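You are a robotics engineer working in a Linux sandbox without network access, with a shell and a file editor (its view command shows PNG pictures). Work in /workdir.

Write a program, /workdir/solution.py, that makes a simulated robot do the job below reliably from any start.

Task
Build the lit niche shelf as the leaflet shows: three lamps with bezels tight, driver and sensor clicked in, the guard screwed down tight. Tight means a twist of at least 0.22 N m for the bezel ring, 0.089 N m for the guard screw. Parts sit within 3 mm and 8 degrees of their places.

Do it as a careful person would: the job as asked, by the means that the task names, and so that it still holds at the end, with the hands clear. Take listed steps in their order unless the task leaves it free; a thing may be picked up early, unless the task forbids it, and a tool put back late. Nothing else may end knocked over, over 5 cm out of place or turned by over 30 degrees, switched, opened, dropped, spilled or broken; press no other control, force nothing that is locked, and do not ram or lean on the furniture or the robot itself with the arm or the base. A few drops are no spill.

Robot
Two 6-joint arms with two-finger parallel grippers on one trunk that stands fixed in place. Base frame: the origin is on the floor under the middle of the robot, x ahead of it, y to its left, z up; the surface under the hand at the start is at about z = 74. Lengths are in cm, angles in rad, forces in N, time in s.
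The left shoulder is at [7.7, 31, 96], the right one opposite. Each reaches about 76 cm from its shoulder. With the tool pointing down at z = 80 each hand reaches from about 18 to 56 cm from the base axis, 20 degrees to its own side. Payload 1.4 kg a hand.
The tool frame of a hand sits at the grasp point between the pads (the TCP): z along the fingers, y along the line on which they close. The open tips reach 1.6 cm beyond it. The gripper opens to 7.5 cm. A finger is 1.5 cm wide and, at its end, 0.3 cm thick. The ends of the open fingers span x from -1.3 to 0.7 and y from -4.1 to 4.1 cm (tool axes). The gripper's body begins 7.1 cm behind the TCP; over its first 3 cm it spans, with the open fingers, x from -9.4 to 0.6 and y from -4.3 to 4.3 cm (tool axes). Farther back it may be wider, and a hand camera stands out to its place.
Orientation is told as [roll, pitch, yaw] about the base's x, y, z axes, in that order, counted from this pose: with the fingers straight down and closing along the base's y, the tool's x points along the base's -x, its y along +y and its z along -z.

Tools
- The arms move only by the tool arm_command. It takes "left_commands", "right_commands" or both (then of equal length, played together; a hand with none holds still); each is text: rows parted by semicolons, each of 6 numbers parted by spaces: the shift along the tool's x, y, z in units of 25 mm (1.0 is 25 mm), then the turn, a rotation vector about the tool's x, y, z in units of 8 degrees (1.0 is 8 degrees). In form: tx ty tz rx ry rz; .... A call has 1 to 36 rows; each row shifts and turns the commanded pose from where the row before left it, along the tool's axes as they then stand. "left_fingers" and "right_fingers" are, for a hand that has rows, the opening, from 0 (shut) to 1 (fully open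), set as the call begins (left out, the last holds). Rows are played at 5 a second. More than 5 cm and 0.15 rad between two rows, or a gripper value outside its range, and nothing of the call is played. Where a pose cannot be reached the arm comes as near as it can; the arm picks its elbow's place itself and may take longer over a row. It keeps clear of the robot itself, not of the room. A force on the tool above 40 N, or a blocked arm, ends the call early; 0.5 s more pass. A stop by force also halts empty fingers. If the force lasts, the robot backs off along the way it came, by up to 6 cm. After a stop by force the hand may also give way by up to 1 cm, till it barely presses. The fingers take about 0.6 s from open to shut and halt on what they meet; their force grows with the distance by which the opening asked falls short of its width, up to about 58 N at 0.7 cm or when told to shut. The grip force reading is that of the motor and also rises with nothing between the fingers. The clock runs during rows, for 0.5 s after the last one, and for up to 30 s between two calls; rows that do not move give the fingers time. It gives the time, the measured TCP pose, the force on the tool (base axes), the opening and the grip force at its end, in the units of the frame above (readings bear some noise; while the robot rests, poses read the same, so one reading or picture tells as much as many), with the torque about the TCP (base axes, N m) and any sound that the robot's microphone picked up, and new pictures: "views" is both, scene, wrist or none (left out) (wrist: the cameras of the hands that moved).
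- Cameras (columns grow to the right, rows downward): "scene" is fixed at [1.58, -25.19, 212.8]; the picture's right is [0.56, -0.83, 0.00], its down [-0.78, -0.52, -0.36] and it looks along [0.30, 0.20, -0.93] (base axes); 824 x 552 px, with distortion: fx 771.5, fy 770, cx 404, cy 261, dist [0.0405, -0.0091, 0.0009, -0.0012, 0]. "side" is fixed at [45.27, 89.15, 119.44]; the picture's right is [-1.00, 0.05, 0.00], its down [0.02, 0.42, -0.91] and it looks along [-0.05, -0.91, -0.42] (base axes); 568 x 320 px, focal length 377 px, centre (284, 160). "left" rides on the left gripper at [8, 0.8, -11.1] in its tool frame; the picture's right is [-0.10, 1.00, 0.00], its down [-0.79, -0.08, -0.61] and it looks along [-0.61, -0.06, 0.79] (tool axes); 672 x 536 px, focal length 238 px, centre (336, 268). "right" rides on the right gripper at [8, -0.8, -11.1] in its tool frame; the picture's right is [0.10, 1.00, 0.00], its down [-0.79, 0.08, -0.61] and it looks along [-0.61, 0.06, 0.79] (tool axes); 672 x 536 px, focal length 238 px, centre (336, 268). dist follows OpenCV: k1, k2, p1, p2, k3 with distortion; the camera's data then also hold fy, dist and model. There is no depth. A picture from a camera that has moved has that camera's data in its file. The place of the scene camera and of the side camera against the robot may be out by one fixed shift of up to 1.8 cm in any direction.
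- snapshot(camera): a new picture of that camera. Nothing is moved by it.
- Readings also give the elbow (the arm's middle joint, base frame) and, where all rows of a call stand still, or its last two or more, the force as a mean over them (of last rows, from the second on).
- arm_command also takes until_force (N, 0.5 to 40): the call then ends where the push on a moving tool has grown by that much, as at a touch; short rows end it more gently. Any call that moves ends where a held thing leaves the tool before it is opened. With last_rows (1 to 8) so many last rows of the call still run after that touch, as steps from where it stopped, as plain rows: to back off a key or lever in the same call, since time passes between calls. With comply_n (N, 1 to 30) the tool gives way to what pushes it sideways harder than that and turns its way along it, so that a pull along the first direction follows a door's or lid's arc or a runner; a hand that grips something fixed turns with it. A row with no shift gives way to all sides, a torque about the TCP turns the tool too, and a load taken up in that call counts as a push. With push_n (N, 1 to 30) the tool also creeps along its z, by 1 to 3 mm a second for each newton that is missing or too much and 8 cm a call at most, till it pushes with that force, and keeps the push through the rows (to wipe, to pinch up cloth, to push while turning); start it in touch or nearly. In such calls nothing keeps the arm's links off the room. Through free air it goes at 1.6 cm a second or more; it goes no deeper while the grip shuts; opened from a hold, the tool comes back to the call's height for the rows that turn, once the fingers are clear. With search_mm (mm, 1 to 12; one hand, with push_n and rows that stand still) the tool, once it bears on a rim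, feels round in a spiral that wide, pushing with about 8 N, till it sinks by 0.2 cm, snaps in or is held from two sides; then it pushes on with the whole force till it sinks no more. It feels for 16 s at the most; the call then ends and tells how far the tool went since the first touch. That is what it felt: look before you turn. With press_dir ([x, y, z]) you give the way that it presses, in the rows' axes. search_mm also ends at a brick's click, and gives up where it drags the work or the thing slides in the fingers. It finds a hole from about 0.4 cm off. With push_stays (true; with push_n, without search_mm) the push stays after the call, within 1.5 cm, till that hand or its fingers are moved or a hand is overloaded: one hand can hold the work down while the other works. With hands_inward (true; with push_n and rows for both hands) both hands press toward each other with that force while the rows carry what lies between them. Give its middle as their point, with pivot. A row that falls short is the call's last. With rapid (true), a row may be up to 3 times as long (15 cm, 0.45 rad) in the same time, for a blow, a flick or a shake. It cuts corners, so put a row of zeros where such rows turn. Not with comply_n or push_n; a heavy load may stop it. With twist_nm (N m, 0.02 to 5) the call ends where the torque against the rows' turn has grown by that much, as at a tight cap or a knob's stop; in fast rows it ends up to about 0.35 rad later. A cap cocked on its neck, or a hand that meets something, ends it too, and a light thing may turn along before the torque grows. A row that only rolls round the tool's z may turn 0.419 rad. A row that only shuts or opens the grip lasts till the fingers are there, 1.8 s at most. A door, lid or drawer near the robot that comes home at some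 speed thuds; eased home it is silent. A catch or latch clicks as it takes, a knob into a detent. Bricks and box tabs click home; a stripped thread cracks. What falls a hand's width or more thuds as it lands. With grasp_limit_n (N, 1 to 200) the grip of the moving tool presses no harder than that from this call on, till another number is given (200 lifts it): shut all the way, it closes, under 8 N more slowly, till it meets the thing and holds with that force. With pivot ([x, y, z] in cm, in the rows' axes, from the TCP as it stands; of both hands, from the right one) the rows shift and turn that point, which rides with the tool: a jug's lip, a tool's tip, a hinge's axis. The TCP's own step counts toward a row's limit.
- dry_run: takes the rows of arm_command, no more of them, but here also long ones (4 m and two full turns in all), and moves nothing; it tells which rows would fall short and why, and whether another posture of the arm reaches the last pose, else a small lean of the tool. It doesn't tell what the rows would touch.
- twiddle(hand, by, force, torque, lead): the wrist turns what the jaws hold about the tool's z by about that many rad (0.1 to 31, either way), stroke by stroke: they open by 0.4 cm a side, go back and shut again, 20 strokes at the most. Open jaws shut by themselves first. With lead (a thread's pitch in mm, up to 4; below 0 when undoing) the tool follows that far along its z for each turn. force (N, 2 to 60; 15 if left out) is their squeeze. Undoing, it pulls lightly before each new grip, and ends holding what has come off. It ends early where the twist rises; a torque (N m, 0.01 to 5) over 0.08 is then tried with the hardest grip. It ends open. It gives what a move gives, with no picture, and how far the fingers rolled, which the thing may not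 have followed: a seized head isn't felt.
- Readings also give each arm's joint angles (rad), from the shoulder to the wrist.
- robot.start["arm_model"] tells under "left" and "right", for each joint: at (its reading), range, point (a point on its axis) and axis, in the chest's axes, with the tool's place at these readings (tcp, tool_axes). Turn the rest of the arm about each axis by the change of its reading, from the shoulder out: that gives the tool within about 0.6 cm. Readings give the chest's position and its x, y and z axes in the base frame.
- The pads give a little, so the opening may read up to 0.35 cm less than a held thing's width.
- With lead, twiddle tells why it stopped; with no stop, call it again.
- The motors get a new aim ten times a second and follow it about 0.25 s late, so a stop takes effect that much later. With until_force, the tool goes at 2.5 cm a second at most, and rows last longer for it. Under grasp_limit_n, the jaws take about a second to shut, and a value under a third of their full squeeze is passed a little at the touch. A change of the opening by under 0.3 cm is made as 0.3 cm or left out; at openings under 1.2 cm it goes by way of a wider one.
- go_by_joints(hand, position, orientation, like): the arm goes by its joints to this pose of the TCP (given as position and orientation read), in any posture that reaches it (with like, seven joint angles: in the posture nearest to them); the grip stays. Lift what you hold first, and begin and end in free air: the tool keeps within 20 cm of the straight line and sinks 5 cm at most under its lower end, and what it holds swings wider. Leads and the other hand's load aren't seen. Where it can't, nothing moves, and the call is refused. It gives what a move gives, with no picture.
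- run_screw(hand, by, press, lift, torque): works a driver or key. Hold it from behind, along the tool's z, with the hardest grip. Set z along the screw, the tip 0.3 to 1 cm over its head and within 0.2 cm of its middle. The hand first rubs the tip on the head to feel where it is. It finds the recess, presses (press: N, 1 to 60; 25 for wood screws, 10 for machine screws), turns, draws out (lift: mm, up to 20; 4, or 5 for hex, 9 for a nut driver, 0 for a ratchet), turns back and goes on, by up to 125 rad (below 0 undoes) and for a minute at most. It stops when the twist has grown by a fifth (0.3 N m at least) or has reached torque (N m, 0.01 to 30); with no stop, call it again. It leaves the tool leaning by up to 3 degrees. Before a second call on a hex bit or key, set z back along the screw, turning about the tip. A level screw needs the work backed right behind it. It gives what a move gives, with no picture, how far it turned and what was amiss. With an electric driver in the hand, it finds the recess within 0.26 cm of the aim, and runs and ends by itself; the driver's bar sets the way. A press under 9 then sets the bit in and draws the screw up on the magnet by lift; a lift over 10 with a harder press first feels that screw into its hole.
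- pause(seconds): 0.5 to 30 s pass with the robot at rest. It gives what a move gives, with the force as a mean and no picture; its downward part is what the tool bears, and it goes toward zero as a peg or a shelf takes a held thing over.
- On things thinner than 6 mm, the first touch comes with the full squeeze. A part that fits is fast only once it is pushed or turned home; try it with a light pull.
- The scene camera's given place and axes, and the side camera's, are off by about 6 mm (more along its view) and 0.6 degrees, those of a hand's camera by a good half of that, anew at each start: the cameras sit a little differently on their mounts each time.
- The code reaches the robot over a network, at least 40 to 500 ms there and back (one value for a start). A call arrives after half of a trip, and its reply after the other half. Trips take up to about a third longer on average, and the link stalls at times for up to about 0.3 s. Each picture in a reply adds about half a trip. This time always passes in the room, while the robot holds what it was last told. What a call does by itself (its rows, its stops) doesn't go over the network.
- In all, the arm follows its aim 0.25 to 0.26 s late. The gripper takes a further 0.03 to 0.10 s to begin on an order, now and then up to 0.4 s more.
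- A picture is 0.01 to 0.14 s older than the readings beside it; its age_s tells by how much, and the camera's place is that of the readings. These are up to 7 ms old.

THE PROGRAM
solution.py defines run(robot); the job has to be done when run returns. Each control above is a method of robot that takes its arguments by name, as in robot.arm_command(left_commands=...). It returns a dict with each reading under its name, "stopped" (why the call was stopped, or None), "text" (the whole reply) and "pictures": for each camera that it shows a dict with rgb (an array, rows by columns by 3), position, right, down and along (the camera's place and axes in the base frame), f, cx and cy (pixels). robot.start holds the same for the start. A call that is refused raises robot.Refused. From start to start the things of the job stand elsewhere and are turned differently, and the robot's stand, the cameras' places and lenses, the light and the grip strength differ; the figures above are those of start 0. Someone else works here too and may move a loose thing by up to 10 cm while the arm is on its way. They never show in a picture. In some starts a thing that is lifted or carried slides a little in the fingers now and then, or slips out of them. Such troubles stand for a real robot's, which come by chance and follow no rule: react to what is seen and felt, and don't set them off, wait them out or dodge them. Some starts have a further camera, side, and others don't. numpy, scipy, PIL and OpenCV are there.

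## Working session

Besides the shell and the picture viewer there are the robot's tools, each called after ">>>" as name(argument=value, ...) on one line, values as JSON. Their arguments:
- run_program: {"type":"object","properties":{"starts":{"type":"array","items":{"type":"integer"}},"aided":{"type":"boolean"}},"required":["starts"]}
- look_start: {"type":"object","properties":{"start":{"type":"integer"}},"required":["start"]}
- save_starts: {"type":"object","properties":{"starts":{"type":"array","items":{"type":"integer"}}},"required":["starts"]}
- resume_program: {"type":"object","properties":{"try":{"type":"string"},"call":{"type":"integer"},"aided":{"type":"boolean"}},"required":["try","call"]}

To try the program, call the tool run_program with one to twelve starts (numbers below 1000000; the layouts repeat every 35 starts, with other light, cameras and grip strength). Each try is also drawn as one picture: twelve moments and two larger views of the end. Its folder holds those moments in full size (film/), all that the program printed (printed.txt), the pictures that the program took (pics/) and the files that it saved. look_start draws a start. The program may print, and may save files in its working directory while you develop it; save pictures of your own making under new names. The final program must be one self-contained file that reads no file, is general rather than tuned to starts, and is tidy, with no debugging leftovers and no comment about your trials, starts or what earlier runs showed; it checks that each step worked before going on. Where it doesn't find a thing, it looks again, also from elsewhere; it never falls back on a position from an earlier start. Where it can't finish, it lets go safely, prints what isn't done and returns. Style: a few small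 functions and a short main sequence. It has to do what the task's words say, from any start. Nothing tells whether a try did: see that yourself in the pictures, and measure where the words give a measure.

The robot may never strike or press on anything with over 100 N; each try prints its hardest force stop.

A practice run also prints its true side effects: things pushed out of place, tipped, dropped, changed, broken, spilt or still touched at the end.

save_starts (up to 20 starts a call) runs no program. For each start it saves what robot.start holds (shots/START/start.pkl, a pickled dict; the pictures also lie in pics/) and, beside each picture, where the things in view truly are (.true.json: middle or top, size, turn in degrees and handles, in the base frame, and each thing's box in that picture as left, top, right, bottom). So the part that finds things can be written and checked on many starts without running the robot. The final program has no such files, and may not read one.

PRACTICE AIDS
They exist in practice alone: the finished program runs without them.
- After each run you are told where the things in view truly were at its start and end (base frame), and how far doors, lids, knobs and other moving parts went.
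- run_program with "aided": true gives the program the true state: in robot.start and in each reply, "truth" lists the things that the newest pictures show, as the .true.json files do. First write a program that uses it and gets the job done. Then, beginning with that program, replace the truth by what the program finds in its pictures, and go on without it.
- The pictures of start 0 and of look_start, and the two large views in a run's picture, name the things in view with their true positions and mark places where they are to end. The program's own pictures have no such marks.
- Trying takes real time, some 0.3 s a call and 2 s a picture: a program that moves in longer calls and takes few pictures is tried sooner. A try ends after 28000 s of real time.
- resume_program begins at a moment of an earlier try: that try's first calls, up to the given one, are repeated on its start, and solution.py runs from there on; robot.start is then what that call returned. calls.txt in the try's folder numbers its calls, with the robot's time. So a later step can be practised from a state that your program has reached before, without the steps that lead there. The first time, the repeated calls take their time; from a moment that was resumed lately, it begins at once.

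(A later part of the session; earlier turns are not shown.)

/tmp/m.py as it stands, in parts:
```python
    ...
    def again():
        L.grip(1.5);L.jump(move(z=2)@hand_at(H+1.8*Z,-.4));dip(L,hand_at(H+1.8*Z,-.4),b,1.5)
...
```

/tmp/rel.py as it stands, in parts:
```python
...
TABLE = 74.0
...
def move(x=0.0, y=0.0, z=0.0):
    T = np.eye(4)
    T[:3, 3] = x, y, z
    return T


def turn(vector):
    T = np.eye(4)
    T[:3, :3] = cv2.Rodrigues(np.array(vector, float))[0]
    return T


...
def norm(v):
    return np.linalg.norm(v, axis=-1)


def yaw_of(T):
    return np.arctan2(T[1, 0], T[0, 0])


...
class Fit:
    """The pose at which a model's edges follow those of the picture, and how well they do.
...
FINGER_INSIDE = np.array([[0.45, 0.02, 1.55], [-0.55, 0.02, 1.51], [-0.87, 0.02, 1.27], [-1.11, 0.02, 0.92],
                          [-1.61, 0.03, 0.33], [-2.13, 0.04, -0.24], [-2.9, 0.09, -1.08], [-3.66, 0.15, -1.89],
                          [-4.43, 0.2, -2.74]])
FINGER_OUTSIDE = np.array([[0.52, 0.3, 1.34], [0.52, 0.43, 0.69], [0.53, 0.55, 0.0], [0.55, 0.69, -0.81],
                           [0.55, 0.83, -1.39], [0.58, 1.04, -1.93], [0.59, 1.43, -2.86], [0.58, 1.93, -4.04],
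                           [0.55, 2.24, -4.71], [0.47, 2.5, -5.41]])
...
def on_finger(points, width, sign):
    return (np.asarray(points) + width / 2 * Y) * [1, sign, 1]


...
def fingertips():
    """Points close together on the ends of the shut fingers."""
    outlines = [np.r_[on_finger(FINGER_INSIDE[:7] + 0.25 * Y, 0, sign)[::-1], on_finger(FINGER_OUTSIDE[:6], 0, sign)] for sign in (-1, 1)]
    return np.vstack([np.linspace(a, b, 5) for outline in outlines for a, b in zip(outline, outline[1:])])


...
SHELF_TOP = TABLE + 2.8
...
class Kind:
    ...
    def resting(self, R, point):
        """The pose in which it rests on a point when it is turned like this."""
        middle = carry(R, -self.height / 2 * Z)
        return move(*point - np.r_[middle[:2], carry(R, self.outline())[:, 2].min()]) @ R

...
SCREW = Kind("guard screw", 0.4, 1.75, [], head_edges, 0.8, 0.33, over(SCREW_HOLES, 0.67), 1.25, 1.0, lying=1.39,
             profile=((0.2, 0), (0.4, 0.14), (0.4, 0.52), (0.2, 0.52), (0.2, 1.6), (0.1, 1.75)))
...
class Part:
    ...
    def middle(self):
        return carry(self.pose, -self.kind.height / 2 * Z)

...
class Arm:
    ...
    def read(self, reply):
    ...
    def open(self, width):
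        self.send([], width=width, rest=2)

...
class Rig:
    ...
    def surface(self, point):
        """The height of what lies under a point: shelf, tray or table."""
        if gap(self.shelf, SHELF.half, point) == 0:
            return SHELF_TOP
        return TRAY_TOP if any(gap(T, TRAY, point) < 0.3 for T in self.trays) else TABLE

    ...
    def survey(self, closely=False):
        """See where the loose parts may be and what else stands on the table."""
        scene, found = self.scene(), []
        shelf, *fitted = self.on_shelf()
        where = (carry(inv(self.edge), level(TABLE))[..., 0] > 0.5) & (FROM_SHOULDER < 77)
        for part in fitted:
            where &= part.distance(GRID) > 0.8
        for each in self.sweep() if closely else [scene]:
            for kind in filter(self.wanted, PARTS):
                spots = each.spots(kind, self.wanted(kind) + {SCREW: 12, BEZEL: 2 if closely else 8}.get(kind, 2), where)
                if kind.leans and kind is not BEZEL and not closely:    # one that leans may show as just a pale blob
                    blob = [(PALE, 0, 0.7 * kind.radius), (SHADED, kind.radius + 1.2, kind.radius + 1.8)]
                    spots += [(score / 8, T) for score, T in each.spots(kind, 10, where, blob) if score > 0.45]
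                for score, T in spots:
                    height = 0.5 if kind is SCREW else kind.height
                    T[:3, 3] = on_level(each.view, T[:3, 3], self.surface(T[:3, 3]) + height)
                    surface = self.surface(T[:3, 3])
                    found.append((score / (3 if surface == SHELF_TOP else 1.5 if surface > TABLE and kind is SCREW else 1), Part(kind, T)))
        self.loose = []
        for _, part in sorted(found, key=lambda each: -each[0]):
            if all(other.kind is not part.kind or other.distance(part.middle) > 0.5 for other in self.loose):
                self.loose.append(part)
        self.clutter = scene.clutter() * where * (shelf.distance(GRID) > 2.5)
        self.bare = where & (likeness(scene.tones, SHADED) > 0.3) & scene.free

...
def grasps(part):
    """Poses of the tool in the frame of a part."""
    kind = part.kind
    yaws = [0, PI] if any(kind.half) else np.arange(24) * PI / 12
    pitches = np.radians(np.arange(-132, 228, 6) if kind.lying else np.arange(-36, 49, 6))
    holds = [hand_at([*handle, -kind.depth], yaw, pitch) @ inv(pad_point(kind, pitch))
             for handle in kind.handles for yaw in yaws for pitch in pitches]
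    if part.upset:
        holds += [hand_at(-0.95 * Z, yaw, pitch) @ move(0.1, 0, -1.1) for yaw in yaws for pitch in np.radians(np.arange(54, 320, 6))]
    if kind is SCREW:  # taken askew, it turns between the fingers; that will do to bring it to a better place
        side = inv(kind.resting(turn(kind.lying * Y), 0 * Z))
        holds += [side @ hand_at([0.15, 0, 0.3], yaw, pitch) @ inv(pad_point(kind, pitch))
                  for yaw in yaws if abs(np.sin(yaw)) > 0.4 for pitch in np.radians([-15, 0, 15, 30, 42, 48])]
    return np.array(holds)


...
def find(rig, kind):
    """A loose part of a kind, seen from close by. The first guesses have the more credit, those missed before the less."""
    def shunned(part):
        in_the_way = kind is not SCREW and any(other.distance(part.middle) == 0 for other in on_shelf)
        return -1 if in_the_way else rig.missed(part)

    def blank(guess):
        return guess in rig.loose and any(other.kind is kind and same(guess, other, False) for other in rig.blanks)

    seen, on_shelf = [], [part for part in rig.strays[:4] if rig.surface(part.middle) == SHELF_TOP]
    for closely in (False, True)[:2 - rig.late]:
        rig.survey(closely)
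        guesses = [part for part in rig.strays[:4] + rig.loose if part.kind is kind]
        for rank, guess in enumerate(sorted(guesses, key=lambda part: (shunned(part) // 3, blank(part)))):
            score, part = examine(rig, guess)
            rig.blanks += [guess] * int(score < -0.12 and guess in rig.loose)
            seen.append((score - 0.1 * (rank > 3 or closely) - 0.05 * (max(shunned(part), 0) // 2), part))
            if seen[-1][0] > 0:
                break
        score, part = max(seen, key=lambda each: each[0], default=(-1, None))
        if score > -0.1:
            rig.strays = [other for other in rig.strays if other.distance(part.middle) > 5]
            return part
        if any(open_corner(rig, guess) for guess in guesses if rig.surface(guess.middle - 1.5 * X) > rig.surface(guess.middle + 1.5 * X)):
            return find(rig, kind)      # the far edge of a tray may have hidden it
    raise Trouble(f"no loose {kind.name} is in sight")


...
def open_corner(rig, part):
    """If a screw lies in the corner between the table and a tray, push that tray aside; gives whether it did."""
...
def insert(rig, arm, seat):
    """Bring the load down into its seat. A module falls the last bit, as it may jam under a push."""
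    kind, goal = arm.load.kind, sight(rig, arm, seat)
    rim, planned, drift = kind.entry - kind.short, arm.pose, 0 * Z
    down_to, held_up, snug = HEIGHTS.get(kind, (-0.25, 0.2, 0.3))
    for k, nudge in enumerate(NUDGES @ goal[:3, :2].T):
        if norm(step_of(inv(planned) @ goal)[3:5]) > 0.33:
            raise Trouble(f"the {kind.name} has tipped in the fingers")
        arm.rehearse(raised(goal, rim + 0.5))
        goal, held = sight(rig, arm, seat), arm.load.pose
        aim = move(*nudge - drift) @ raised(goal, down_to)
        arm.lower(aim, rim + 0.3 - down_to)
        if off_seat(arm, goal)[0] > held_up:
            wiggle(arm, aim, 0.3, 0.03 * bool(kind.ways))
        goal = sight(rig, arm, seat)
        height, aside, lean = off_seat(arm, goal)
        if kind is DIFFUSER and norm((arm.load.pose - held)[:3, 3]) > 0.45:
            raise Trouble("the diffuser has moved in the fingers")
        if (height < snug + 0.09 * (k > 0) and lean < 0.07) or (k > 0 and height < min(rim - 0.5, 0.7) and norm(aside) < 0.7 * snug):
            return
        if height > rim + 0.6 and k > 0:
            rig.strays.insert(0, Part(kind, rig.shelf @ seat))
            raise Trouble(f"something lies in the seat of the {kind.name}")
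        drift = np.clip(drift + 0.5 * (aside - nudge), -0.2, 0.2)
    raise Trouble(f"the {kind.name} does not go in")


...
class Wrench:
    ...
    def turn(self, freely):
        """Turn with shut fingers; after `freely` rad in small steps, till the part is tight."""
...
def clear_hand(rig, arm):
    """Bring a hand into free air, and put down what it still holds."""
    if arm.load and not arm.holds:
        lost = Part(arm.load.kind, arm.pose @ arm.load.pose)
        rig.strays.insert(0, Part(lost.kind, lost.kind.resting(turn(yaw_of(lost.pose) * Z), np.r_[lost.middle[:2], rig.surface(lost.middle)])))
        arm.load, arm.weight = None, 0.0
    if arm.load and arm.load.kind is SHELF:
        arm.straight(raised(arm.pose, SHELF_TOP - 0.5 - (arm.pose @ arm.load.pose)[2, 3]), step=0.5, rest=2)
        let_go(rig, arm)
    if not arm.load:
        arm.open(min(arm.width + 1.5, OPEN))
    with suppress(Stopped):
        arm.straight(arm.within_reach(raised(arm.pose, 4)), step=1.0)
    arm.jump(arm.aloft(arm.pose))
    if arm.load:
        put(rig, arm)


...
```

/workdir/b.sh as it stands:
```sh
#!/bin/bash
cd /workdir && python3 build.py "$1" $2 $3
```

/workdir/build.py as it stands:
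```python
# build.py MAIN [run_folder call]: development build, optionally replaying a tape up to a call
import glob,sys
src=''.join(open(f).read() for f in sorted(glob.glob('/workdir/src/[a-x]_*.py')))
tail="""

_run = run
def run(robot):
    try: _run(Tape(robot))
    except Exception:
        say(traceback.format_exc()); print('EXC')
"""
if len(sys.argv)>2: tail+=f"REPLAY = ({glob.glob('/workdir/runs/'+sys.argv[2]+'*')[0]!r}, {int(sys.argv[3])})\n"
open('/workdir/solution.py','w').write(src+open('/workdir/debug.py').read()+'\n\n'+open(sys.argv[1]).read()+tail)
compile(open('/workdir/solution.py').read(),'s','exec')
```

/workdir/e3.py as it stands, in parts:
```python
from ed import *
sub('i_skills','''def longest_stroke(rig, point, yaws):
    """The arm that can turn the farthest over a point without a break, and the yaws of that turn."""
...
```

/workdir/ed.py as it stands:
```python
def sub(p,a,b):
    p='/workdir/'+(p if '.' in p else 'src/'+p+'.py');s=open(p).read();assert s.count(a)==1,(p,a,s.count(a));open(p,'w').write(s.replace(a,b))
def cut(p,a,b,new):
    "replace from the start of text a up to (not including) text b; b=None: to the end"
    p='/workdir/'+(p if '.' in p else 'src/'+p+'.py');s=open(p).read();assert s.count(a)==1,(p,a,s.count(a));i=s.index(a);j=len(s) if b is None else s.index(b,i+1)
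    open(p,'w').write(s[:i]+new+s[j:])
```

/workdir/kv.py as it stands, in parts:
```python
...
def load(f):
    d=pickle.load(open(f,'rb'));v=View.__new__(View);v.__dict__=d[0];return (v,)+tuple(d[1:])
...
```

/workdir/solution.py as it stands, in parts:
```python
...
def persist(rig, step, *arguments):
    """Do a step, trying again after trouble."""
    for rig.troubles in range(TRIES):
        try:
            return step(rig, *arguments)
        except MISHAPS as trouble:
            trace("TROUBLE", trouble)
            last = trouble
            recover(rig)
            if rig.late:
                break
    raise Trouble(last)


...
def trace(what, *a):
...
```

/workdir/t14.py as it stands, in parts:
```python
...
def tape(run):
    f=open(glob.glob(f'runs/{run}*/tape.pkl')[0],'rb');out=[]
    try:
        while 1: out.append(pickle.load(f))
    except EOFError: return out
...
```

```bash
cd /workdir && sed -n 60,192p src/a_geom.py | sed -n 1,135p; cat src/b_vision.py
```

```text
def pose_of(step):
    return move(*step[:3]) @ turn(step[3:])


def carry(T, points):
    return np.asarray(points) @ T[:3, :3].T + T[:3, 3]


def carry_all(poses, points):
    return points @ np.swapaxes(poses[..., :3, :3], -1, -2) + poses[..., None, :3, 3]


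def between(A, B, t):
    return A @ pose_of(t * step_of(inv(A) @ B))


def raised(T, height):
    return move(z=height) @ T


def swung(T, vector):
    """The pose, turned where it stands by a rotation vector in the base's axes."""
    return move(*T[:3, 3]) @ turn(vector) @ move(*-T[:3, 3]) @ T


def norm(v):
    return np.linalg.norm(v, axis=-1)


def yaw_of(T):
    return np.arctan2(T[1, 0], T[0, 0])


def tilt_of(T):
    return np.arccos(np.clip(T[..., 2, 2], -1, 1))


def wrap(angle):
    return (angle + PI) % (2 * PI) - PI


def span(reach, step):
    n = round(reach / step)
    return np.arange(-n, n + 1) * step


def shifted(T, xs, ys, zs=(0.0,)):
    """The pose, shifted over a grid in the base's axes."""
    grid = np.stack(np.meshgrid(xs, ys, zs), -1).reshape(-1, 3)
    poses = np.tile(T, (len(grid), 1, 1))
    poses[:, :3, 3] += grid
    return poses


def corners(middle, x, y):
    return shifted(move(*middle), (-x, x), (-y, y))[:, :3, 3]


def gap(T, half, points):
    """How far these points lie, seen from above, outside a rectangle round the pose."""
    c, s = np.cos(yaw_of(T)), np.sin(yaw_of(T))
    return norm(np.maximum(abs((points[..., :2] - T[:2, 3]) @ [[c, -s], [s, c]]) - half, 0))


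def hand_at(point, yaw, tilt=0.0):
    """The tool at this point, fingers down, turned by `yaw` and then tilted so that its camera sinks."""
    return move(*point) @ turn(yaw * Z) @ turn(-tilt * Y) @ DOWN


# ---------------------------------------------------------------- the arms' kinematics

DOWN = np.diag([-1.0, 1.0, -1.0, 1.0])
SIDES = {"left": 1, "right": -1}
LOW = np.array([-2.58, -1.536, 0.30, -1.536, 0.035, -2.059])
HIGH = np.array([2.58, 2.059, 3.054, 1.536, 3.107, 2.059])
UPPER_ARM, FOREARM, WRIST, HAND = 26.4, np.array([24.5, 0, 6.0]), 7.4, np.array([4.4, 0, 16.63])
# The robot keeps these balls round a hand (middle, radius) out of these boxes round its body (middle, half sides).
HAND_BALLS = np.array([[8.4, 0, -11.3, 2], [-4.1, 0, -6.5, 7.2], [-2.2, 0, -1.7, 5]])
BODY_BOXES = np.array([[[1, 0, 72.3], [15, 44.5, 12.3]], [[6.1, 30, 98.7], [5.1, 3.7, 7.8]], [[-5.4, 0, 100], [8.6, 19, 30]]])


def links(q, sign):
    """The frames of the six joints, then that of the tool."""
    q = np.moveaxis(q, -1, 0)
    out = [move(6, 30 * sign, 96) @ spin(Z, -sign * q[0])]
    out.append(out[-1] @ move(2) @ spin(Y, q[1]))
    out.append(out[-1] @ move(z=UPPER_ARM) @ spin(Y, q[2] - PI / 2))
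    out.append(out[-1] @ move(*FOREARM) @ spin(Y, q[3] - PI / 2))
    out.append(out[-1] @ move(z=-WRIST) @ spin(X, sign * (q[4] - PI / 2)))
    out.append(out[-1] @ spin(Z, sign * q[5]))
    return out + [out[-1] @ DOWN @ move(*HAND)]


def forward(q, sign):
    return links(q, sign)[-1]


def inverse(T, sign):
    """Joint angles for a pose or a stack of poses; the elbow's angle is negative where it is too far."""
    wrist = T[..., :3, 3] - T[..., :3, :3] @ HAND - [6, 30 * sign, 96]
    swing = np.arctan2(wrist[..., 1], wrist[..., 0])
    R = T[..., :3, :3] * [-1, 1, -1]
    c, s = np.cos(swing)[..., None], np.sin(swing)[..., None]
    ahead, across = c * R[..., 0, :] + s * R[..., 1, :], c * R[..., 1, :] - s * R[..., 0, :]
    pitch = np.arctan2(ahead[..., 2], R[..., 2, 2])
    lean = -np.arcsin(np.clip(across[..., 2], -1, 1))
    roll = np.arctan2(across[..., 0], across[..., 1])
    x = norm(wrist[..., :2]) - 2 + WRIST * np.sin(pitch)
    z = wrist[..., 2] + WRIST * np.cos(pitch)
    a, b = UPPER_ARM, norm(FOREARM)
    cosine = (x * x + z * z - a * a - b * b) / (2 * a * b)
    bend = np.arccos(np.clip(cosine, -1, 1))
    shoulder = np.arctan2(x, z) - np.arctan2(b * np.sin(bend), a + b * np.cos(bend))
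    elbow = np.where(cosine > 1, -cosine, bend + np.arctan2(FOREARM[2], FOREARM[0]))
    return np.stack([-sign * swing, shoulder, elbow, pitch - shoulder - elbow + PI, PI / 2 + sign * lean,
                     sign * roll], -1)


def jacobian(q, sign):
    """How the tool shifts (m) and turns for each joint, in the base's axes."""
    *joints, tool = links(q, sign)
    axes = [-sign * Z, Y, Y, Y, sign * X, sign * Z]
    axes = np.array([F[:3, :3] @ a for F, a in zip(joints, axes)])
    return np.r_[np.cross(axes, [(tool - F)[:3, 3] / 100 for F in joints]).T, axes.T]


def body_clearance(poses):
    balls = carry_all(poses, HAND_BALLS[:, :3])
    balls[..., 1] = abs(balls[..., 1])
    outside = np.maximum(abs(balls[..., None, :] - BODY_BOXES[:, 0]) - BODY_BOXES[:, 1], 0)
    return (norm(outside).min(-1) - HAND_BALLS[:, 3]).min(-1)


# ---------------------------------------------------------------- pictures and edge models

class View:
    """A picture with the pose of its camera and a mask of what the gripper leaves free."""

    def __init__(self, picture, pose=None):
        self.rgb = picture["rgb"]
        self.image = cv2.GaussianBlur(self.rgb.astype(np.float32), (0, 0), 0.6)
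        self.free = np.ones(self.rgb.shape[:2], np.float32)
        self.focal = np.array([picture["f"], picture.get("fy", picture["f"])])
        self.centre = np.array([picture["cx"], picture["cy"]]) - 0.5
        self.dist = picture.get("dist")
        if pose is None:
            pose = move(*picture["position"])
            axes = np.array([picture["right"], picture["down"], picture["along"]]).T
            pose[:3, :3] = Rotation.from_matrix(axes).as_matrix()
        self.pose = pose

    @property
    def eye(self):
        return self.pose[:3, 3]

    def project(self, points):
        local = (points - self.eye) @ self.pose[:3, :3]
        u = local[..., :2] / np.maximum(local[..., 2:], 0.01)
        if self.dist is not None:
            k1, k2, p1, p2, k3 = self.dist
            x, y = u[..., 0], u[..., 1]
            r = x * x + y * y
            g = 1 + r * (k1 + r * (k2 + r * k3))
            u = np.stack([x * g + 2 * p1 * x * y + p2 * (r + 2 * x * x),
                          y * g + p1 * (r + 2 * y * y) + 2 * p2 * x * y], -1)
        return u * self.focal + self.centre

    def hull(self, points):
        return cv2.convexHull(np.clip(self.project(points), -3000, 3000).round().astype(np.int32))

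    def hide(self, points, margin=2):
        """Mask the outline of these points."""
        cv2.fillConvexPoly(self.free, self.hull(points), 0)
        cv2.polylines(self.free, [self.hull(points)], True, 0, 2 * margin + 1)


def sample(image, pixels):
    """The image at these places; zero outside it."""
    flat = np.asarray(pixels, np.float32).reshape(-1, 2)
    padded = np.r_[flat, np.zeros((-len(flat) % 512, 2), np.float32)].reshape(-1, 512, 2)
    out = cv2.remap(image, padded, None, cv2.INTER_LINEAR).reshape((-1,) + image.shape[2:])
    return out[:len(flat)].reshape(pixels.shape[:-1] + image.shape[2:])


# An edge model has a row for each point: place, direction along the edge, direction across it,
# and the mix of red, green and blue that rises in that direction.
LIGHTER = np.array([0.6, 0.4, 0.0])
BLUER = np.array([0.0, 0.0, 1.0])
PALER = np.array([-1.15, 0.75, 0.75])


def arc(centre, radius, rises, n=32, start=0.0, end=2 * PI):
    a = start + (np.arange(n) + 0.5) / n * (end - start)
    out = np.c_[np.cos(a), np.sin(a), 0 * a]
    return np.c_[centre + radius * out, np.cross(Z, out), out, np.tile(rises, (n, 1))]


def line(a, b, across, rises, step=0.5):
    a, b = np.array(a, float), np.array(b, float)
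    n = max(1, round(norm(b - a) / step))
    t = (np.arange(n)[:, None] + 0.5) / n
    return np.c_[a + t * (b - a), np.tile(np.r_[(b - a) / norm(b - a), across, rises], (n, 1))]


def rectangle(centre, x, y, rises, step=0.5, corner=0.15):
    c = np.array(centre, float)
    sides = [line(c + s * x * X - (y - corner) * Y, c + s * x * X + (y - corner) * Y, s * X, rises, step) for s in (-1, 1)]
    sides += [line(c + s * y * Y - (x - corner) * X, c + s * y * Y + (x - corner) * X, s * Y, rises, step) for s in (-1, 1)]
    return np.vstack(sides)


def drum(eye, radius, top, bottom, rises, n=36):
    """The outline of a cylinder about z, seen from `eye`."""
    facing = np.arctan2(eye[1], eye[0])
    half = np.arccos(min(1, radius / (norm(eye[:2]) + 1e-9)))
    rows = []
    for z, seen in ((top, eye[2] > top), (bottom, eye[2] < bottom)):
        a, b = (half, 2 * PI - half) if seen else (-half, half)
        rows.append(arc(z * Z, radius, rises, round(n * (b - a) / 2 / PI), facing + a, facing + b))
    if half > 0.5:
        for a in (facing - half, facing + half):
            out = np.array([np.cos(a), np.sin(a), 0])
            rows.append(line(radius * out + top * Z, radius * out + bottom * Z, out, rises, 2 * PI * radius / n))
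    return np.vstack(rows)


def placed(T, edges):
    return np.c_[carry(T, edges[:, :3]), edges[:, 3:6] @ T[:3, :3].T, edges[:, 6:9] @ T[:3, :3].T, edges[:, 9:]]


def unhidden(edges, eye, T, half, radius, height=3.0):
    """The edge points that a prism with its top at `T` leaves in sight."""
    points = carry(inv(T), edges[:, :3])
    ways = carry(inv(T), eye) - points
    rays = points + np.geomspace(0.1, 5, 20)[:, None, None] * ways / norm(ways)[:, None]
    return edges[~((gap(move(), half, rays) < radius) & (abs(rays[..., 2] + height / 2) < height / 2)).any(0)]


def draw_edges(view, edges, poses):
    """Pixel, direction along and direction across for each edge point, at one pose or a stack of poses."""
    R = np.swapaxes(poses[..., :3, :3], -1, -2)
    points = carry_all(poses, edges[:, :3])
    u = view.project(points)
    along = view.project(points + 0.01 * edges[:, 3:6] @ R) - u
    along /= norm(along)[..., None] + 1e-12
    across = along[..., ::-1] * [1, -1]
    outward = view.project(points + 0.01 * edges[:, 6:9] @ R) - u
    return u, along, across * np.sign((across * outward).sum(-1, keepdims=True))


def find_edges(view, edges, T, reach):
    """For each edge point the best matching edge within reach: its pixel, its normal and a weight."""
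    u, along, across = draw_edges(view, edges, T)
    s = np.arange(-reach - 1, reach + 1.01, 0.5)
    strip = u[:, None] + s[:, None] * across[:, None]
    colours = sum(sample(view.image, strip + k * along[:, None]) for k in (-1, 0, 1)) / 3
    level = (colours * edges[:, None, 9:]).sum(-1)
    rise = level[:, 2:] - level[:, :-2]
    before, at, after, s = rise[:, :-2], rise[:, 1:-1], rise[:, 2:], s[2:-2]
    peaks = at * (at >= before) * (at >= after) * (sample(view.free, strip[:, 2:-2]) > 0.9)
    best = np.arange(len(u)), np.argmax(peaks * np.exp(-0.5 * (s / reach) ** 2), 1)
    offset = s[best[1]] + 0.25 * (before - after)[best] / np.minimum((before - 2 * at + after)[best], -1e-6)
    seen = (sample(view.free, u) > 0.9) & (sample(view.free, u + 3 * across) + sample(view.free, u - 3 * across) > 0.9)
    weight = np.minimum(peaks[best] / 15, 1) * (peaks[best] > 2.5) * seen
    return u + np.where(weight > 0, offset, 0)[:, None] * across, across, weight, seen


class Fit:
    """The pose at which a model's edges follow those of the picture, and how well they do.

    `model` gives the edges for a place of the eye in its own frame. The pose is held to `guess` within `spread`
    (shifts and turns along `axes`, else along the guess's own axes). Light areas may glare by a part of a pixel,
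    and the model's size may be off by the share `scale`.
    """

    def __init__(self, view, model, guess, spread, reaches=(5, 3, 2, 2), start=None, axes=None, scale=1e-4):
        T, flaws, turned = (guess if start is None else start), np.zeros(2), np.eye(8)
        if axes is not None:
            turned[:6, :6] = np.kron(np.eye(2), axes[:3, :3].T @ guess[:3, :3])
        prior = turned.T @ np.diag(1 / np.r_[spread, 0.15, scale] ** 2) @ turned
        for reach in reaches:
            edges = model(carry(inv(T), view.eye))
            found, across, weight, seen = find_edges(view, edges, T, reach)
            for k in range(3):
                rows = self.misses(view, edges, found, across, T)
                J, miss = rows[:, :8], rows[:, 8] - rows[:, 6:8] @ flaws
                w = weight / (1 + (miss / max(0.45, reach / (1.5 + 1.5 * k))) ** 2) ** 2 / 0.5 ** 2
                back = np.r_[step_of(inv(T) @ guess), -flaws]
                change = np.linalg.solve(J.T @ (J * w[:, None]) + prior, J.T @ (w * miss) + prior @ back)
                T, flaws = T @ pose_of(change[:6]), flaws + change[6:]
        self.pose = T
        self.count = int(((weight > 0) & (abs(miss) < 0.8)).sum())
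        self.share = self.count / max(seen.sum(), 1)
        self.score = (weight * np.exp(-(miss / 0.8) ** 2)).sum()

    @staticmethod
    def misses(view, edges, found, across, T):
        """For each edge point: how its miss depends on the pose, the glare and the size; then the miss."""
        points = carry(T, edges[:, :3])
        u = view.project(points)
        slope = np.stack([((view.project(points + 1e-3 * a) - u) * across).sum(1) * 1e3 for a in T[:3, :3].T], 1)
        return np.c_[slope, np.cross(edges[:, :3], slope), np.sign(edges[:, 9:].sum(1)), (slope * edges[:, :3]).sum(1),
                     ((found - u) * across).sum(1)]


def edge_scores(view, edges, poses, blur=1.5):
    """How well the picture's edges follow the model at each of these poses."""
    u, _, across = draw_edges(view, edges, poses)
    image = cv2.GaussianBlur(view.image, (0, 0), blur)
    ahead, behind = u + blur * across, u - blur * across
    rise = ((sample(image, ahead) - sample(image, behind)) * edges[:, 9:]).sum(-1)
    free = np.minimum(sample(view.free, ahead), sample(view.free, behind)) > 0.9
    return (np.tanh(rise / 20) * free).sum(-1)
```

```bash
cd /workdir && sed -n 1,162p src/g_parts.py; sed -n 247,290p src/g_parts.py
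```

```text
# ---------------------------------------------------------------- parts in the hands' pictures

def leanings(most):
    """Upright, and leaning to all sides by up to this angle."""
    rings = np.linspace(0, most, round(most / 0.27) + 1)[1:]
    return [move()] + [turn(t * np.array([np.cos(a), np.sin(a), 0])) for t in rings for a in np.arange(8) * PI / 4]


def levelled(T):
    """The pose with its z upright, or straight down if it is nearer to that."""
    return swung(T, np.cross(T[:3, 2] * np.sign(T[2, 2]), Z))


def across(view, T, reach, step):
    """The pose, shifted over a grid that faces the camera."""
    return view.pose @ shifted(inv(view.pose) @ T, span(reach, step), span(reach, step))


def best_of(view, kind, poses, blur=1.5):
    poses = np.array(poses)
    edges = kind.edges(carry(inv(poses[len(poses) // 2]), view.eye))
    return poses[np.argmax(edge_scores(view, edges, poses, blur))]


def refit(view, kind, T, shift=0.5):
    """The fit of a part that lies near this pose; level, unless the picture speaks against it."""
    lean, twist, scale = 0.02 + kind.leans / 3, 0.2 if kind.ways else 1e-4, 0.05 if kind.lying else 0.003
    fit = Fit(view, kind.edges, T, [shift] * 3 + [lean, lean, twist], (4, 3, 2, 2), scale=scale)
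    if abs(fit.pose[2, 2]) < (0.996 if kind is MODULE else 0.975):
        return fit
    flat = Fit(view, kind.edges, levelled(fit.pose), [shift] * 3 + [0.006, 0.006, twist], (3, 2, 2), scale=scale)
    return flat if flat.score > 0.85 * fit.score else fit


def usual_turns(kind):
    if any(kind.half):
        return [turn((a + b) * Z) @ turn(c * Y) for a in (0, PI) for b in span(0.1, 0.1) for c in span(0.25, 0.25)]
    return leanings(kind.leans) + [kind.resting(turn(PI * Y), -kind.height * Z)] * (kind is SENSOR)


def module_marks(view, T):
    """Whether the picture shows copper where a module in this pose has its pins, or yellow in the middle of its face."""
    points = np.vstack([0 * Z] + [arc(z * Z, radius, Z, 32)[:, :3] for z in (-1.95, -2.2) for radius in (0.9, 1.1)])
    red, green, blue = np.log(sample(view.image, view.project(carry(T, points))) + 8).T
    copper = (red - green)[1:]
    return copper.max() > max(np.percentile(copper, 70) + 0.15, 0.33) or (carry(inv(T), view.eye)[2] > 0 and green[0] > blue[0] + 1)


def plain_face(view, T):
    """Whether the picture shows one tint all over the top of a diffuser in this pose."""
    pixels = view.project(carry(T, np.vstack([arc(0 * Z, radius, Z, 16)[:, :3] for radius in (0.1, 0.6, 1.2, 1.9)])))
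    red, _, blue = np.log(sample(view.image, pixels)[sample(view.free, pixels) > 0.9] + 8).T
    return len(red) > 0 and np.ptp(blue - red) < 0.22


def spot_upset_module(view, foot):
    """Score and pose of the best fit of a module that lies on its face or stands on its rim near a point of a surface."""
    starts = []
    for R in [turn(PI * Y)] + MODULE.on_side(24, PI / 2):
        poses = shifted(MODULE.resting(R, foot), span(2.6, 0.2), span(2.6, 0.2))
        scores = edge_scores(view, module_edges(carry(inv(poses[len(poses) // 2]), view.eye))[::2], poses, 2.0)
        starts.append((scores.max(), poses[np.argmax(scores)]))
    fits = [Fit(view, module_edges, T, [0.5, 0.5, 0.05, 0.02, 0.02, 0.15], (4, 3, 2, 2), axes=move(), scale=0.02)
            for _, T in sorted(starts, key=lambda each: -each[0])[:8]]
    return max(((fit.share * module_marks(view, fit.pose), fit.pose) for fit in fits), key=lambda each: each[0])


def search_part(view, kind, near, reach=2.0):
    """The best fit of a part within reach of a pose."""
    near, starts = move(*near[:3, 3]) @ turn(yaw_of(near) * Z), []
    for R in usual_turns(kind):
        poses = shifted(near @ R, span(reach, 0.2), span(reach, 0.2), span(1, 1))
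        scores = edge_scores(view, kind.edges(carry(inv(near @ R), view.eye))[::2], poses, 2.0)
        starts.append((scores.max(), poses[np.argmax(scores)]))
    fits = []
    for _, T in sorted(starts, key=lambda each: -each[0])[:5]:
        T = refit(view, kind, T).pose
        if kind.ways and not any(kind.half):
            poses = [T @ turn(a * Z) for a in np.arange(0, 2 * PI / kind.ways, 0.08)]
            T = max(poses, key=lambda T: edge_scores(view, kind.edges(carry(inv(T), view.eye)), T, 1.0))
        fits.append(refit(view, kind, T))
    return max(fits, key=lambda fit: fit.score)


def paint_sensor(view, T, middle):
    """How blue the sensor looks round this pixel. Its stem is white; its cap mirrors the ceiling or the table."""
    ring, eye, image = arc(0 * Z, 1, Z, 24)[:, :3], carry(inv(T), view.eye), np.zeros((400, 400), np.uint8)
    sight = (T[:3, 3] - view.eye) / norm(T[:3, 3] - view.eye)
    for radius, top, bottom in [(0.8, -1.0, -2.2), (1.08, 0, -1.0)][::1 if eye[2] > -1 else -1]:
        upper, lower = radius * ring + top * Z, radius * ring + bottom * Z
        faces = [(np.array([upper[k], lower[k], lower[k - 1], upper[k - 1]]), ring[k] + ring[k - 1]) for k in range(24)]
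        for corners, out in faces + [(upper, Z), (lower, -Z)] + [(0.375 * ring, Z)] * (top == 0):
            normal = T[:3, :3] @ out / norm(out)
            up = normal[2] + 0.3 if top else (sight - 2 * (sight @ normal) * normal)[2]
            blue = 250 if norm(corners[0]) < 0.5 else np.interp(up, [-0.4, 0.8], [20, 95 if top else 115])
            if (eye - corners[0]) @ out > 0:
                cv2.fillConvexPoly(image, (4 * (view.project(carry(T, corners)) - middle + 50)).astype(np.int32), blue)
    return cv2.GaussianBlur(cv2.resize(image, (100, 100), interpolation=cv2.INTER_AREA).astype(np.float32), (0, 0), 1)


def match_sensor(view, poses, reach):
    """Score and pose of the best match of the sensor on its side, within reach of one of these poses."""
    blue, matches = np.log((view.image[..., 2] + 8) / (view.image[..., 0] + 8)), []
    blue[view.free == 0] = np.median(blue[view.free > 0])
    for T in poses:
        middle, pixel = view.project(carry(T, -1.1 * Z)), max(carry(inv(view.pose), T[:3, 3])[2], 5) / view.focal[0]
        painted, n = paint_sensor(view, T, middle), round(reach / pixel)
        near = cv2.dilate((painted > 5).astype(np.uint8), np.ones((11, 11)))
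        patch = cv2.getRectSubPix(blue, (100 + 2 * n,) * 2, np.clip(middle, 0, np.array(blue.shape[::-1]) - 1).tolist())
        scores = cv2.matchTemplate(patch, painted, cv2.TM_CCOEFF_NORMED, mask=near)
        _, score, _, at = cv2.minMaxLoc(np.where(abs(scores) < 1, scores, 0))
        matches.append((score, move(*view.pose[:3, :2] @ (np.array(at) - n) * pixel) @ T))
    return max(matches, key=lambda match: match[0])


def track_sensor(view, T, reach, yaws):
    """The same near one pose, turned by any of these angles and in both of the ways in which it comes to lie."""
    turns = [turn((yaw_of(T) + a) * Z) @ turn(tilt * Y) for a in yaws for tilt in (1.29, PI / 2)]
    return match_sensor(view, [move(*carry(T, -1.1 * Z)) @ R @ move(z=1.1) for R in turns], reach)


def spot_sensor(view, foot):
    """The same near a point of a surface."""
    _, T = match_sensor(view, [SENSOR.resting(R, foot) for R in SENSOR.on_side(16)], 2.0)
    return track_sensor(view, move(*on_level(view, T[:3, 3], foot[2] + 1.1) - T[:3, 3]) @ T, 0.6, span(PI, PI / 20))


def blank_shelf(rig, view):
    """Mask what belongs on the shelf; gives the pixels of the guard's tabs, on which a screw may lie."""
    fit, tabs = rig.find_shelf(view, 1.2, 0.03), np.zeros_like(view.free)
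    shelf = fit.pose if fit.share > 0.45 else rig.shelf
    for mark in SHELF_MARKS:
        view.hide(carry(shelf, corners(*mark)), 1)
    for part in rig.fitted:
        outline = carry(raised(part.pose, 0 if part.fast else part.kind.short), part.kind.outline())
        view.hide(carry(shelf, np.maximum(outline, [-np.inf, -np.inf, 0])), 1)
    for hole in SCREW_HOLES * (not rig.wanted(GUARD)):
        hull = view.hull(carry(shelf, corners(POCKET + 0.95 * (hole - POCKET) + 0.1 * Z, 1.27, 0.97)))
        cv2.fillConvexPoly(tabs, hull, 1)
        cv2.polylines(view.free, [hull], True, 0, 3)
    return tabs * view.free > 0


def streaks(image, length):
    """What is left of a picture without its peaks that are nowhere this many pixels long."""
    n, kept = int(length / 2), []
    for end in np.round(n * arc(0 * Z, 1, Z, 10, 0, PI)[:, :2]).astype(int):
        stroke = cv2.line(np.zeros((2 * n + 1,) * 2, np.uint8), (n - end).tolist(), (n + end).tolist(), 1)
        kept.append(cv2.morphologyEx(image, cv2.MORPH_OPEN, stroke))
    return np.max(kept, 0)


def tray_tint(rig, view, blueness, point):
    """The blueness of a tray near this point. Beside the table's wood, a grey tray may look like steel."""
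    near = shifted(move(*point[:2], TRAY_TOP), span(6, 0.4), span(6, 0.4))[:, :3, 3]
    pixels = view.project(near)
    on_tray = (np.minimum(*[gap(T, np.subtract(TRAY, 0.5), near) for T in rig.trays]) == 0) & (sample(view.free, pixels) > 0.9)
    return np.percentile(sample(blueness, pixels)[on_tray], 60) + 0.03 if on_tray.sum() > 80 else -np.inf


def track(rig, view, part, reach):
    """The pose of a part that should lie within reach of where it was."""
    kind = part.kind
    if kind is SCREW:
        score, T = match_head(view, part.pose, reach)
        if score < 0.55 or part.pose[2, 2] < 0.9:
            score, T = match_screw(view, metal(rig, view, part.middle), across(view, part.pose, reach, 0.04))
        good = score > 0.25
    elif kind is SENSOR and part.lies:
        score, T = track_sensor(view, part.pose, reach, span(0.24, 0.06))
        good = score > 0.6
    else:
        fit = refit(view, kind, best_of(view, kind, across(view, part.pose, reach, 0.1)))
        score, T, good = fit.share, fit.pose, fit.share > 0.55
    trace("track", kind.name, round(score, 2), (T - part.pose)[:3, 3], "tilt", np.degrees(tilt_of(T)).round())
    if not good:
        raise Trouble(f"the {kind.name} is not where it was")
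    return T


def track_load(view, hand, load):
    """How a part sits in the fingers, between which it may have slid or tipped."""
    kind, pads, before = load.kind, move(z=1.3), hand @ load.pose
    if kind is SCREW:
        score, T = match_head(view, before, 0.6)
        trace("load", round(score, 2), (inv(hand) @ T - load.pose)[:3, 3] * 10)
        if score < 0.3:
            raise Trouble("the guard screw has moved in the fingers")
        return inv(hand) @ T
    axes, twist, scale = move(), 0.1 if kind.ways and not any(kind.half) else 0.02, 0.05 if kind.lying else 0.006
    axes[:3, :3] = np.c_[np.cross(hand[:3, 1], before[:3, 2]), hand[:3, 1], before[:3, 2]]
    tips = kind is not DIFFUSER     # its plain rim doesn't tell its tilt
    moved = best_of(view, kind, [hand @ move(x, 0, z) @ pads @ turn(a * Y) @ inv(pads) @ load.pose
                                 for x in span(0.9, 0.15) for z in span(0.6, 0.2) for a in span(0.36 * tips, 0.09)])
    still, slid = (Fit(view, kind.edges, T, [0.3, 0.06, deep, roll, tip, twist], (3, 2, 2), axes=axes, scale=scale)
                   for T, deep, roll, tip in ((before, 0.06, 0.012, 0.04 if any(kind.half) else 0.008), (moved, 0.15, 0.05, 0.02 + 0.08 * tips)))
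    sight = (view.eye - before[:3, 3]) / norm(view.eye - before[:3, 3])
    mirrored = not any(kind.half) and slid.pose[:3, 2] @ before[:3, 2] < (slid.pose[:3, 2] @ sight) * (before[:3, 2] @ sight)
    fit = slid if slid.score > 1.1 * still.score + 3 and slid.share > 0.55 and not mirrored else still
    trace("load", fit is slid, round(fit.share, 2), fit.count, step_of(inv(pads) @ inv(hand) @ fit.pose @ inv(load.pose) @ pads) * [10, 10, 10, 57, 57, 57])
    if fit.share < 0.45 and tips:
        raise Trouble(f"the {kind.name} has moved in the fingers")
    return inv(hand) @ fit.pose if fit.share > 0.45 else load.pose
```

```bash
cd /workdir && cat > e4.py <<'E'
from ed import *
s=open('src/a_geom.py').read()
open('src/a_geom.py','w').write('''"""Builds the lit niche shelf as its leaflet shows.

The shelf is brought to where both arms reach all of it. Each part is then found with the scene camera, looked at and
taken under a hand's camera, seated, checked, and clicked or screwed home. A step that goes wrong is begun again.
The sections below go from geometry and pictures over the arms and their skills to the job itself, which is the last.
"""
'''+s)
sub('c_models','''    outlines = [np.r_[on_finger(FINGER_INSIDE[:7] + 0.25 * Y, 0, sign)[::-1], on_finger(FINGER_OUTSIDE[:6], 0, sign)] for sign in (-1, 1)]
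''','''    outlines = [on_finger(np.r_[FINGER_INSIDE[6::-1] + 0.25 * Y, FINGER_OUTSIDE[:6]], 0, sign) for sign in (-1, 1)]
''')
sub('f_rig','''                    found.append((score / (3 if surface == SHELF_TOP else 1.5 if surface > TABLE and kind is SCREW else 1), Part(kind, T)))
''','''                    doubt = 3 if surface == SHELF_TOP else 1.5 if surface > TABLE and kind is SCREW else 1
                    found.append((score / doubt, Part(kind, T)))
''')
sub('g_parts','''    still, slid = (Fit(view, kind.edges, T, [0.3, 0.06, deep, roll, tip, twist], (3, 2, 2), axes=axes, scale=scale)
                   for T, deep, roll, tip in ((before, 0.06, 0.012, 0.04 if any(kind.half) else 0.008), (moved, 0.15, 0.05, 0.02 + 0.08 * tips)))
''','''    cases = (before, 0.06, 0.012, 0.04 if any(kind.half) else 0.008), (moved, 0.15, 0.05, 0.02 + 0.08 * tips)
    still, slid = (Fit(view, kind.edges, T, [0.3, 0.06, deep, roll, tip, twist], (3, 2, 2), axes=axes, scale=scale)
                   for T, deep, roll, tip in cases)
''')
sub('h_plan','''move(0.1, 0, -1.1) for yaw in yaws for pitch''','''move(0.1, 0, -1.1)
                  for yaw in yaws for pitch''')
sub('i_skills','''        if any(open_corner(rig, guess) for guess in guesses if rig.surface(guess.middle - 1.5 * X) > rig.surface(guess.middle + 1.5 * X)):
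            return find(rig, kind)      # the far edge of a tray may have hidden it
''','''        half_hidden = [guess for guess in guesses if rig.surface(guess.middle - 1.5 * X) > rig.surface(guess.middle + 1.5 * X)]
        if any(open_corner(rig, guess) for guess in half_hidden):
            return find(rig, kind)
''')
sub('i_skills','''        if (height < snug + 0.09 * (k > 0) and lean < 0.07) or (k > 0 and height < min(rim - 0.5, 0.7) and norm(aside) < 0.7 * snug):
''','''        centred = k > 0 and height < min(rim - 0.5, 0.7) and norm(aside) < 0.7 * snug
        if centred or (height < snug + 0.09 * (k > 0) and lean < 0.07):
''')
sub('j_main','''        rig.strays.insert(0, Part(lost.kind, lost.kind.resting(turn(yaw_of(lost.pose) * Z), np.r_[lost.middle[:2], rig.surface(lost.middle)])))
''','''        foot = np.r_[lost.middle[:2], rig.surface(lost.middle)]
        rig.strays.insert(0, Part(lost.kind, lost.kind.resting(turn(yaw_of(lost.pose) * Z), foot)))
''')
E
python3 e4.py && python3 release.py /tmp/rel.py && cat > t138.py <<'E'
# replay a tape with a release build; compare the calls
import sys,pickle,cv2,builtins,symtable,time
src=open(sys.argv[1]).read();G={'__name__':'sol'};exec(compile(src,'sol','exec'),G)
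def walk(t):
    for s in t.get_symbols():
        if s.is_global() and s.is_referenced() and s.get_name() not in G and not hasattr(builtins,s.get_name()): print('undefined',s.get_name(),'in',t.get_name())
    for c in t.get_children(): walk(c)
walk(symtable.symtable(src,'sol','exec'))
f=open(f'runs/{sys.argv[2]}/tape.pkl','rb')
class Halt(BaseException): pass
class P:
    Refused=KeyError;n=0;diff=[]
    def __init__(s): s.start=s.serve('start',{})
    def serve(s,name,args):
        try: was,a,r=pickle.load(f)
        except EOFError: print('tape ended');raise Halt()
        if was!=name: print('diverged at',s.n,was,name);raise Halt()
        if a!=args: s.diff.append(s.n)
        s.n+=1;P.n=s.n;r.pop('truth',None)
        return dict(r,pictures={c:dict(p,rgb=cv2.imdecode(p['rgb'],1)) for c,p in r.get('pictures',{}).items()})
    def __getattr__(s,name): return lambda **a:s.serve(name,a)
try: G['run'](P());print('ran to its end')
except Halt: pass
print(P.n,'calls;',len(P.diff),'differ',P.diff[:8],round(time.process_time()),'s')
E
(timeout 570 python3 t138.py /tmp/rel.py 051_start98 > /tmp/a98.txt 2>&1 &  timeout 570 python3 t138.py /tmp/rel.py 051_start95 > /tmp/a95.txt 2>&1; wait); tail -5 /tmp/a98.txt /tmp/a95.txt
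```

```text
unused in spots {'score'}
2482 lines; longest 132
tail: option used in invalid context -- 5
```

```bash
cd /workdir && cat /tmp/a98.txt /tmp/a95.txt | tail -20; grep "=====" runs/051_start98/out.txt | tail -4;  grep "=====" runs/051_start95/out.txt | grep -i "fix"
```

```text
undefined x in top
undefined s in top
undefined c in top
undefined y in top
diverged at 1099 go_by_joints arm_command
1099 calls; 2 differ [1097, 1098] 134 s
undefined x in top
undefined s in top
undefined c in top
undefined y in top
diverged at 1276 arm_command go_by_joints
1276 calls; 3 differ [1273, 1274, 1275] 147 s
 799 ===== screw0 at 1720 21:36:22 cpu 120
 902 ===== screw1 at 1964 21:40:09 cpu 134
 968 ===== fix-screw at 2118 21:42:44 cpu 144
1097 ===== fix-screw at 2496 22:01:55 cpu 149
 419 ===== fix-ring at 1016 21:10:34 cpu 99
 543 ===== fix-ring at 1250 21:19:49 cpu 106
 673 ===== fix-ring at 1504 21:29:32 cpu 114
 797 ===== fix-sensor at 1735 21:37:50 cpu 122
 835 ===== fix-driver at 1822 21:39:54 cpu 128
1037 ===== fix-screw at 2314 21:47:32 cpu 155
1273 ===== fix-screw at 2876 22:14:42 cpu 164
```

```bash
cd /workdir && sed -n '1,3p;40,43p' runs/051_start98/calls.txt | cut -c1-400; ls runs/051_start98/pics | head -8; cat runs/051_start98/pics/$(ls runs/051_start98/pics | grep json | sed -n 12p) | head -c 600; df -h /workdir | tail -1
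```

```text
1 1.2 s go_by_joints
2 2.9 s go_by_joints
3 3.0 s snapshot
40 111.8 s arm_command
41 115.8 s arm_command
42 118.4 s arm_command
43 119.4 s arm_command
000_left.json
000_left.png
000_right.json
000_right.png
000_scene.json
000_scene.png
000_side.json
000_side.png
{"position": [34.05, -8.54, 184.25], "right": [0.9258, -0.378, 0.0], "down": [-0.3727, -0.9127, -0.1675], "along": [0.0633, 0.1551, -0.9859], "f": 483.8, "cx": 404.0, "cy": 261.0, "fy": 482.9, "dist": [0.0405, -0.0091, 0.0009, -0.0012, 0], "model": "radial", "age_s": 0.077}/dev/vda        252G   49G   33G  61% /
```

```bash
cd /workdir && cat > e5.py <<'E'
from ed import *
sub('j_main','''            trace("TROUBLE", trouble)
''','''            trace("TROUBLE", trouble)
            print("Trouble:", trouble)
''')
E
python3 e5.py && ./b.sh y0.py && cp solution.py runs/sol_052.py && cp -r src src_052 && tail -32 solution.py | head -30
```

```text
            assert was == name, (was, name, _calls[0])
            pickle.dump((was, old_args, reply), self.file); self.file.flush()
            for cam, p in reply.get('pictures', {}).items():
                p['rgb'] = cv2.imdecode(p['rgb'], 1)
            return reply
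        reply = self.robot.start if name == 'start' else getattr(self.robot, name)(**args)
        light = dict(reply, pictures={c: dict(p, rgb=cv2.imencode('.png', p['rgb'], [cv2.IMWRITE_PNG_COMPRESSION, 1])[1]) for c, p in reply.get('pictures', {}).items()})
        pickle.dump((name, args, light), self.file); self.file.flush()
        return reply
    def __getattr__(self, name):
        def call(**args):
            reply = self.serve(name, args); _calls[0] += 1
            if reply.get('time_s', 0) > LIMIT[0]: raise KeyError('time limit')
            return reply
        return call


def now(rig): return max(arm.reply['time_s'] for arm in rig.arms)
_persist = persist
def persist(rig, step, *a):
    name = step.__name__ if not a else (a[0].name if isinstance(a[0], Kind) else 'fix-' + a[0].kind.name.split()[-1]).split()[-1]
    if a and isinstance(a[0], Kind): name += str([T is a[1] for T in a[0].seats].index(True))
    t = now(rig); say('=====', name, 'at', round(t), time.strftime('%H:%M:%S'), 'cpu', round(time.process_time()))
    try: _persist(rig, step, *a); say('##', name, 'OK', round(now(rig) - t))
    except MISHAPS as e: say('##', name, 'FAILED', e); raise


_run = run
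def run(robot):
    try: _run(Tape(robot))
```

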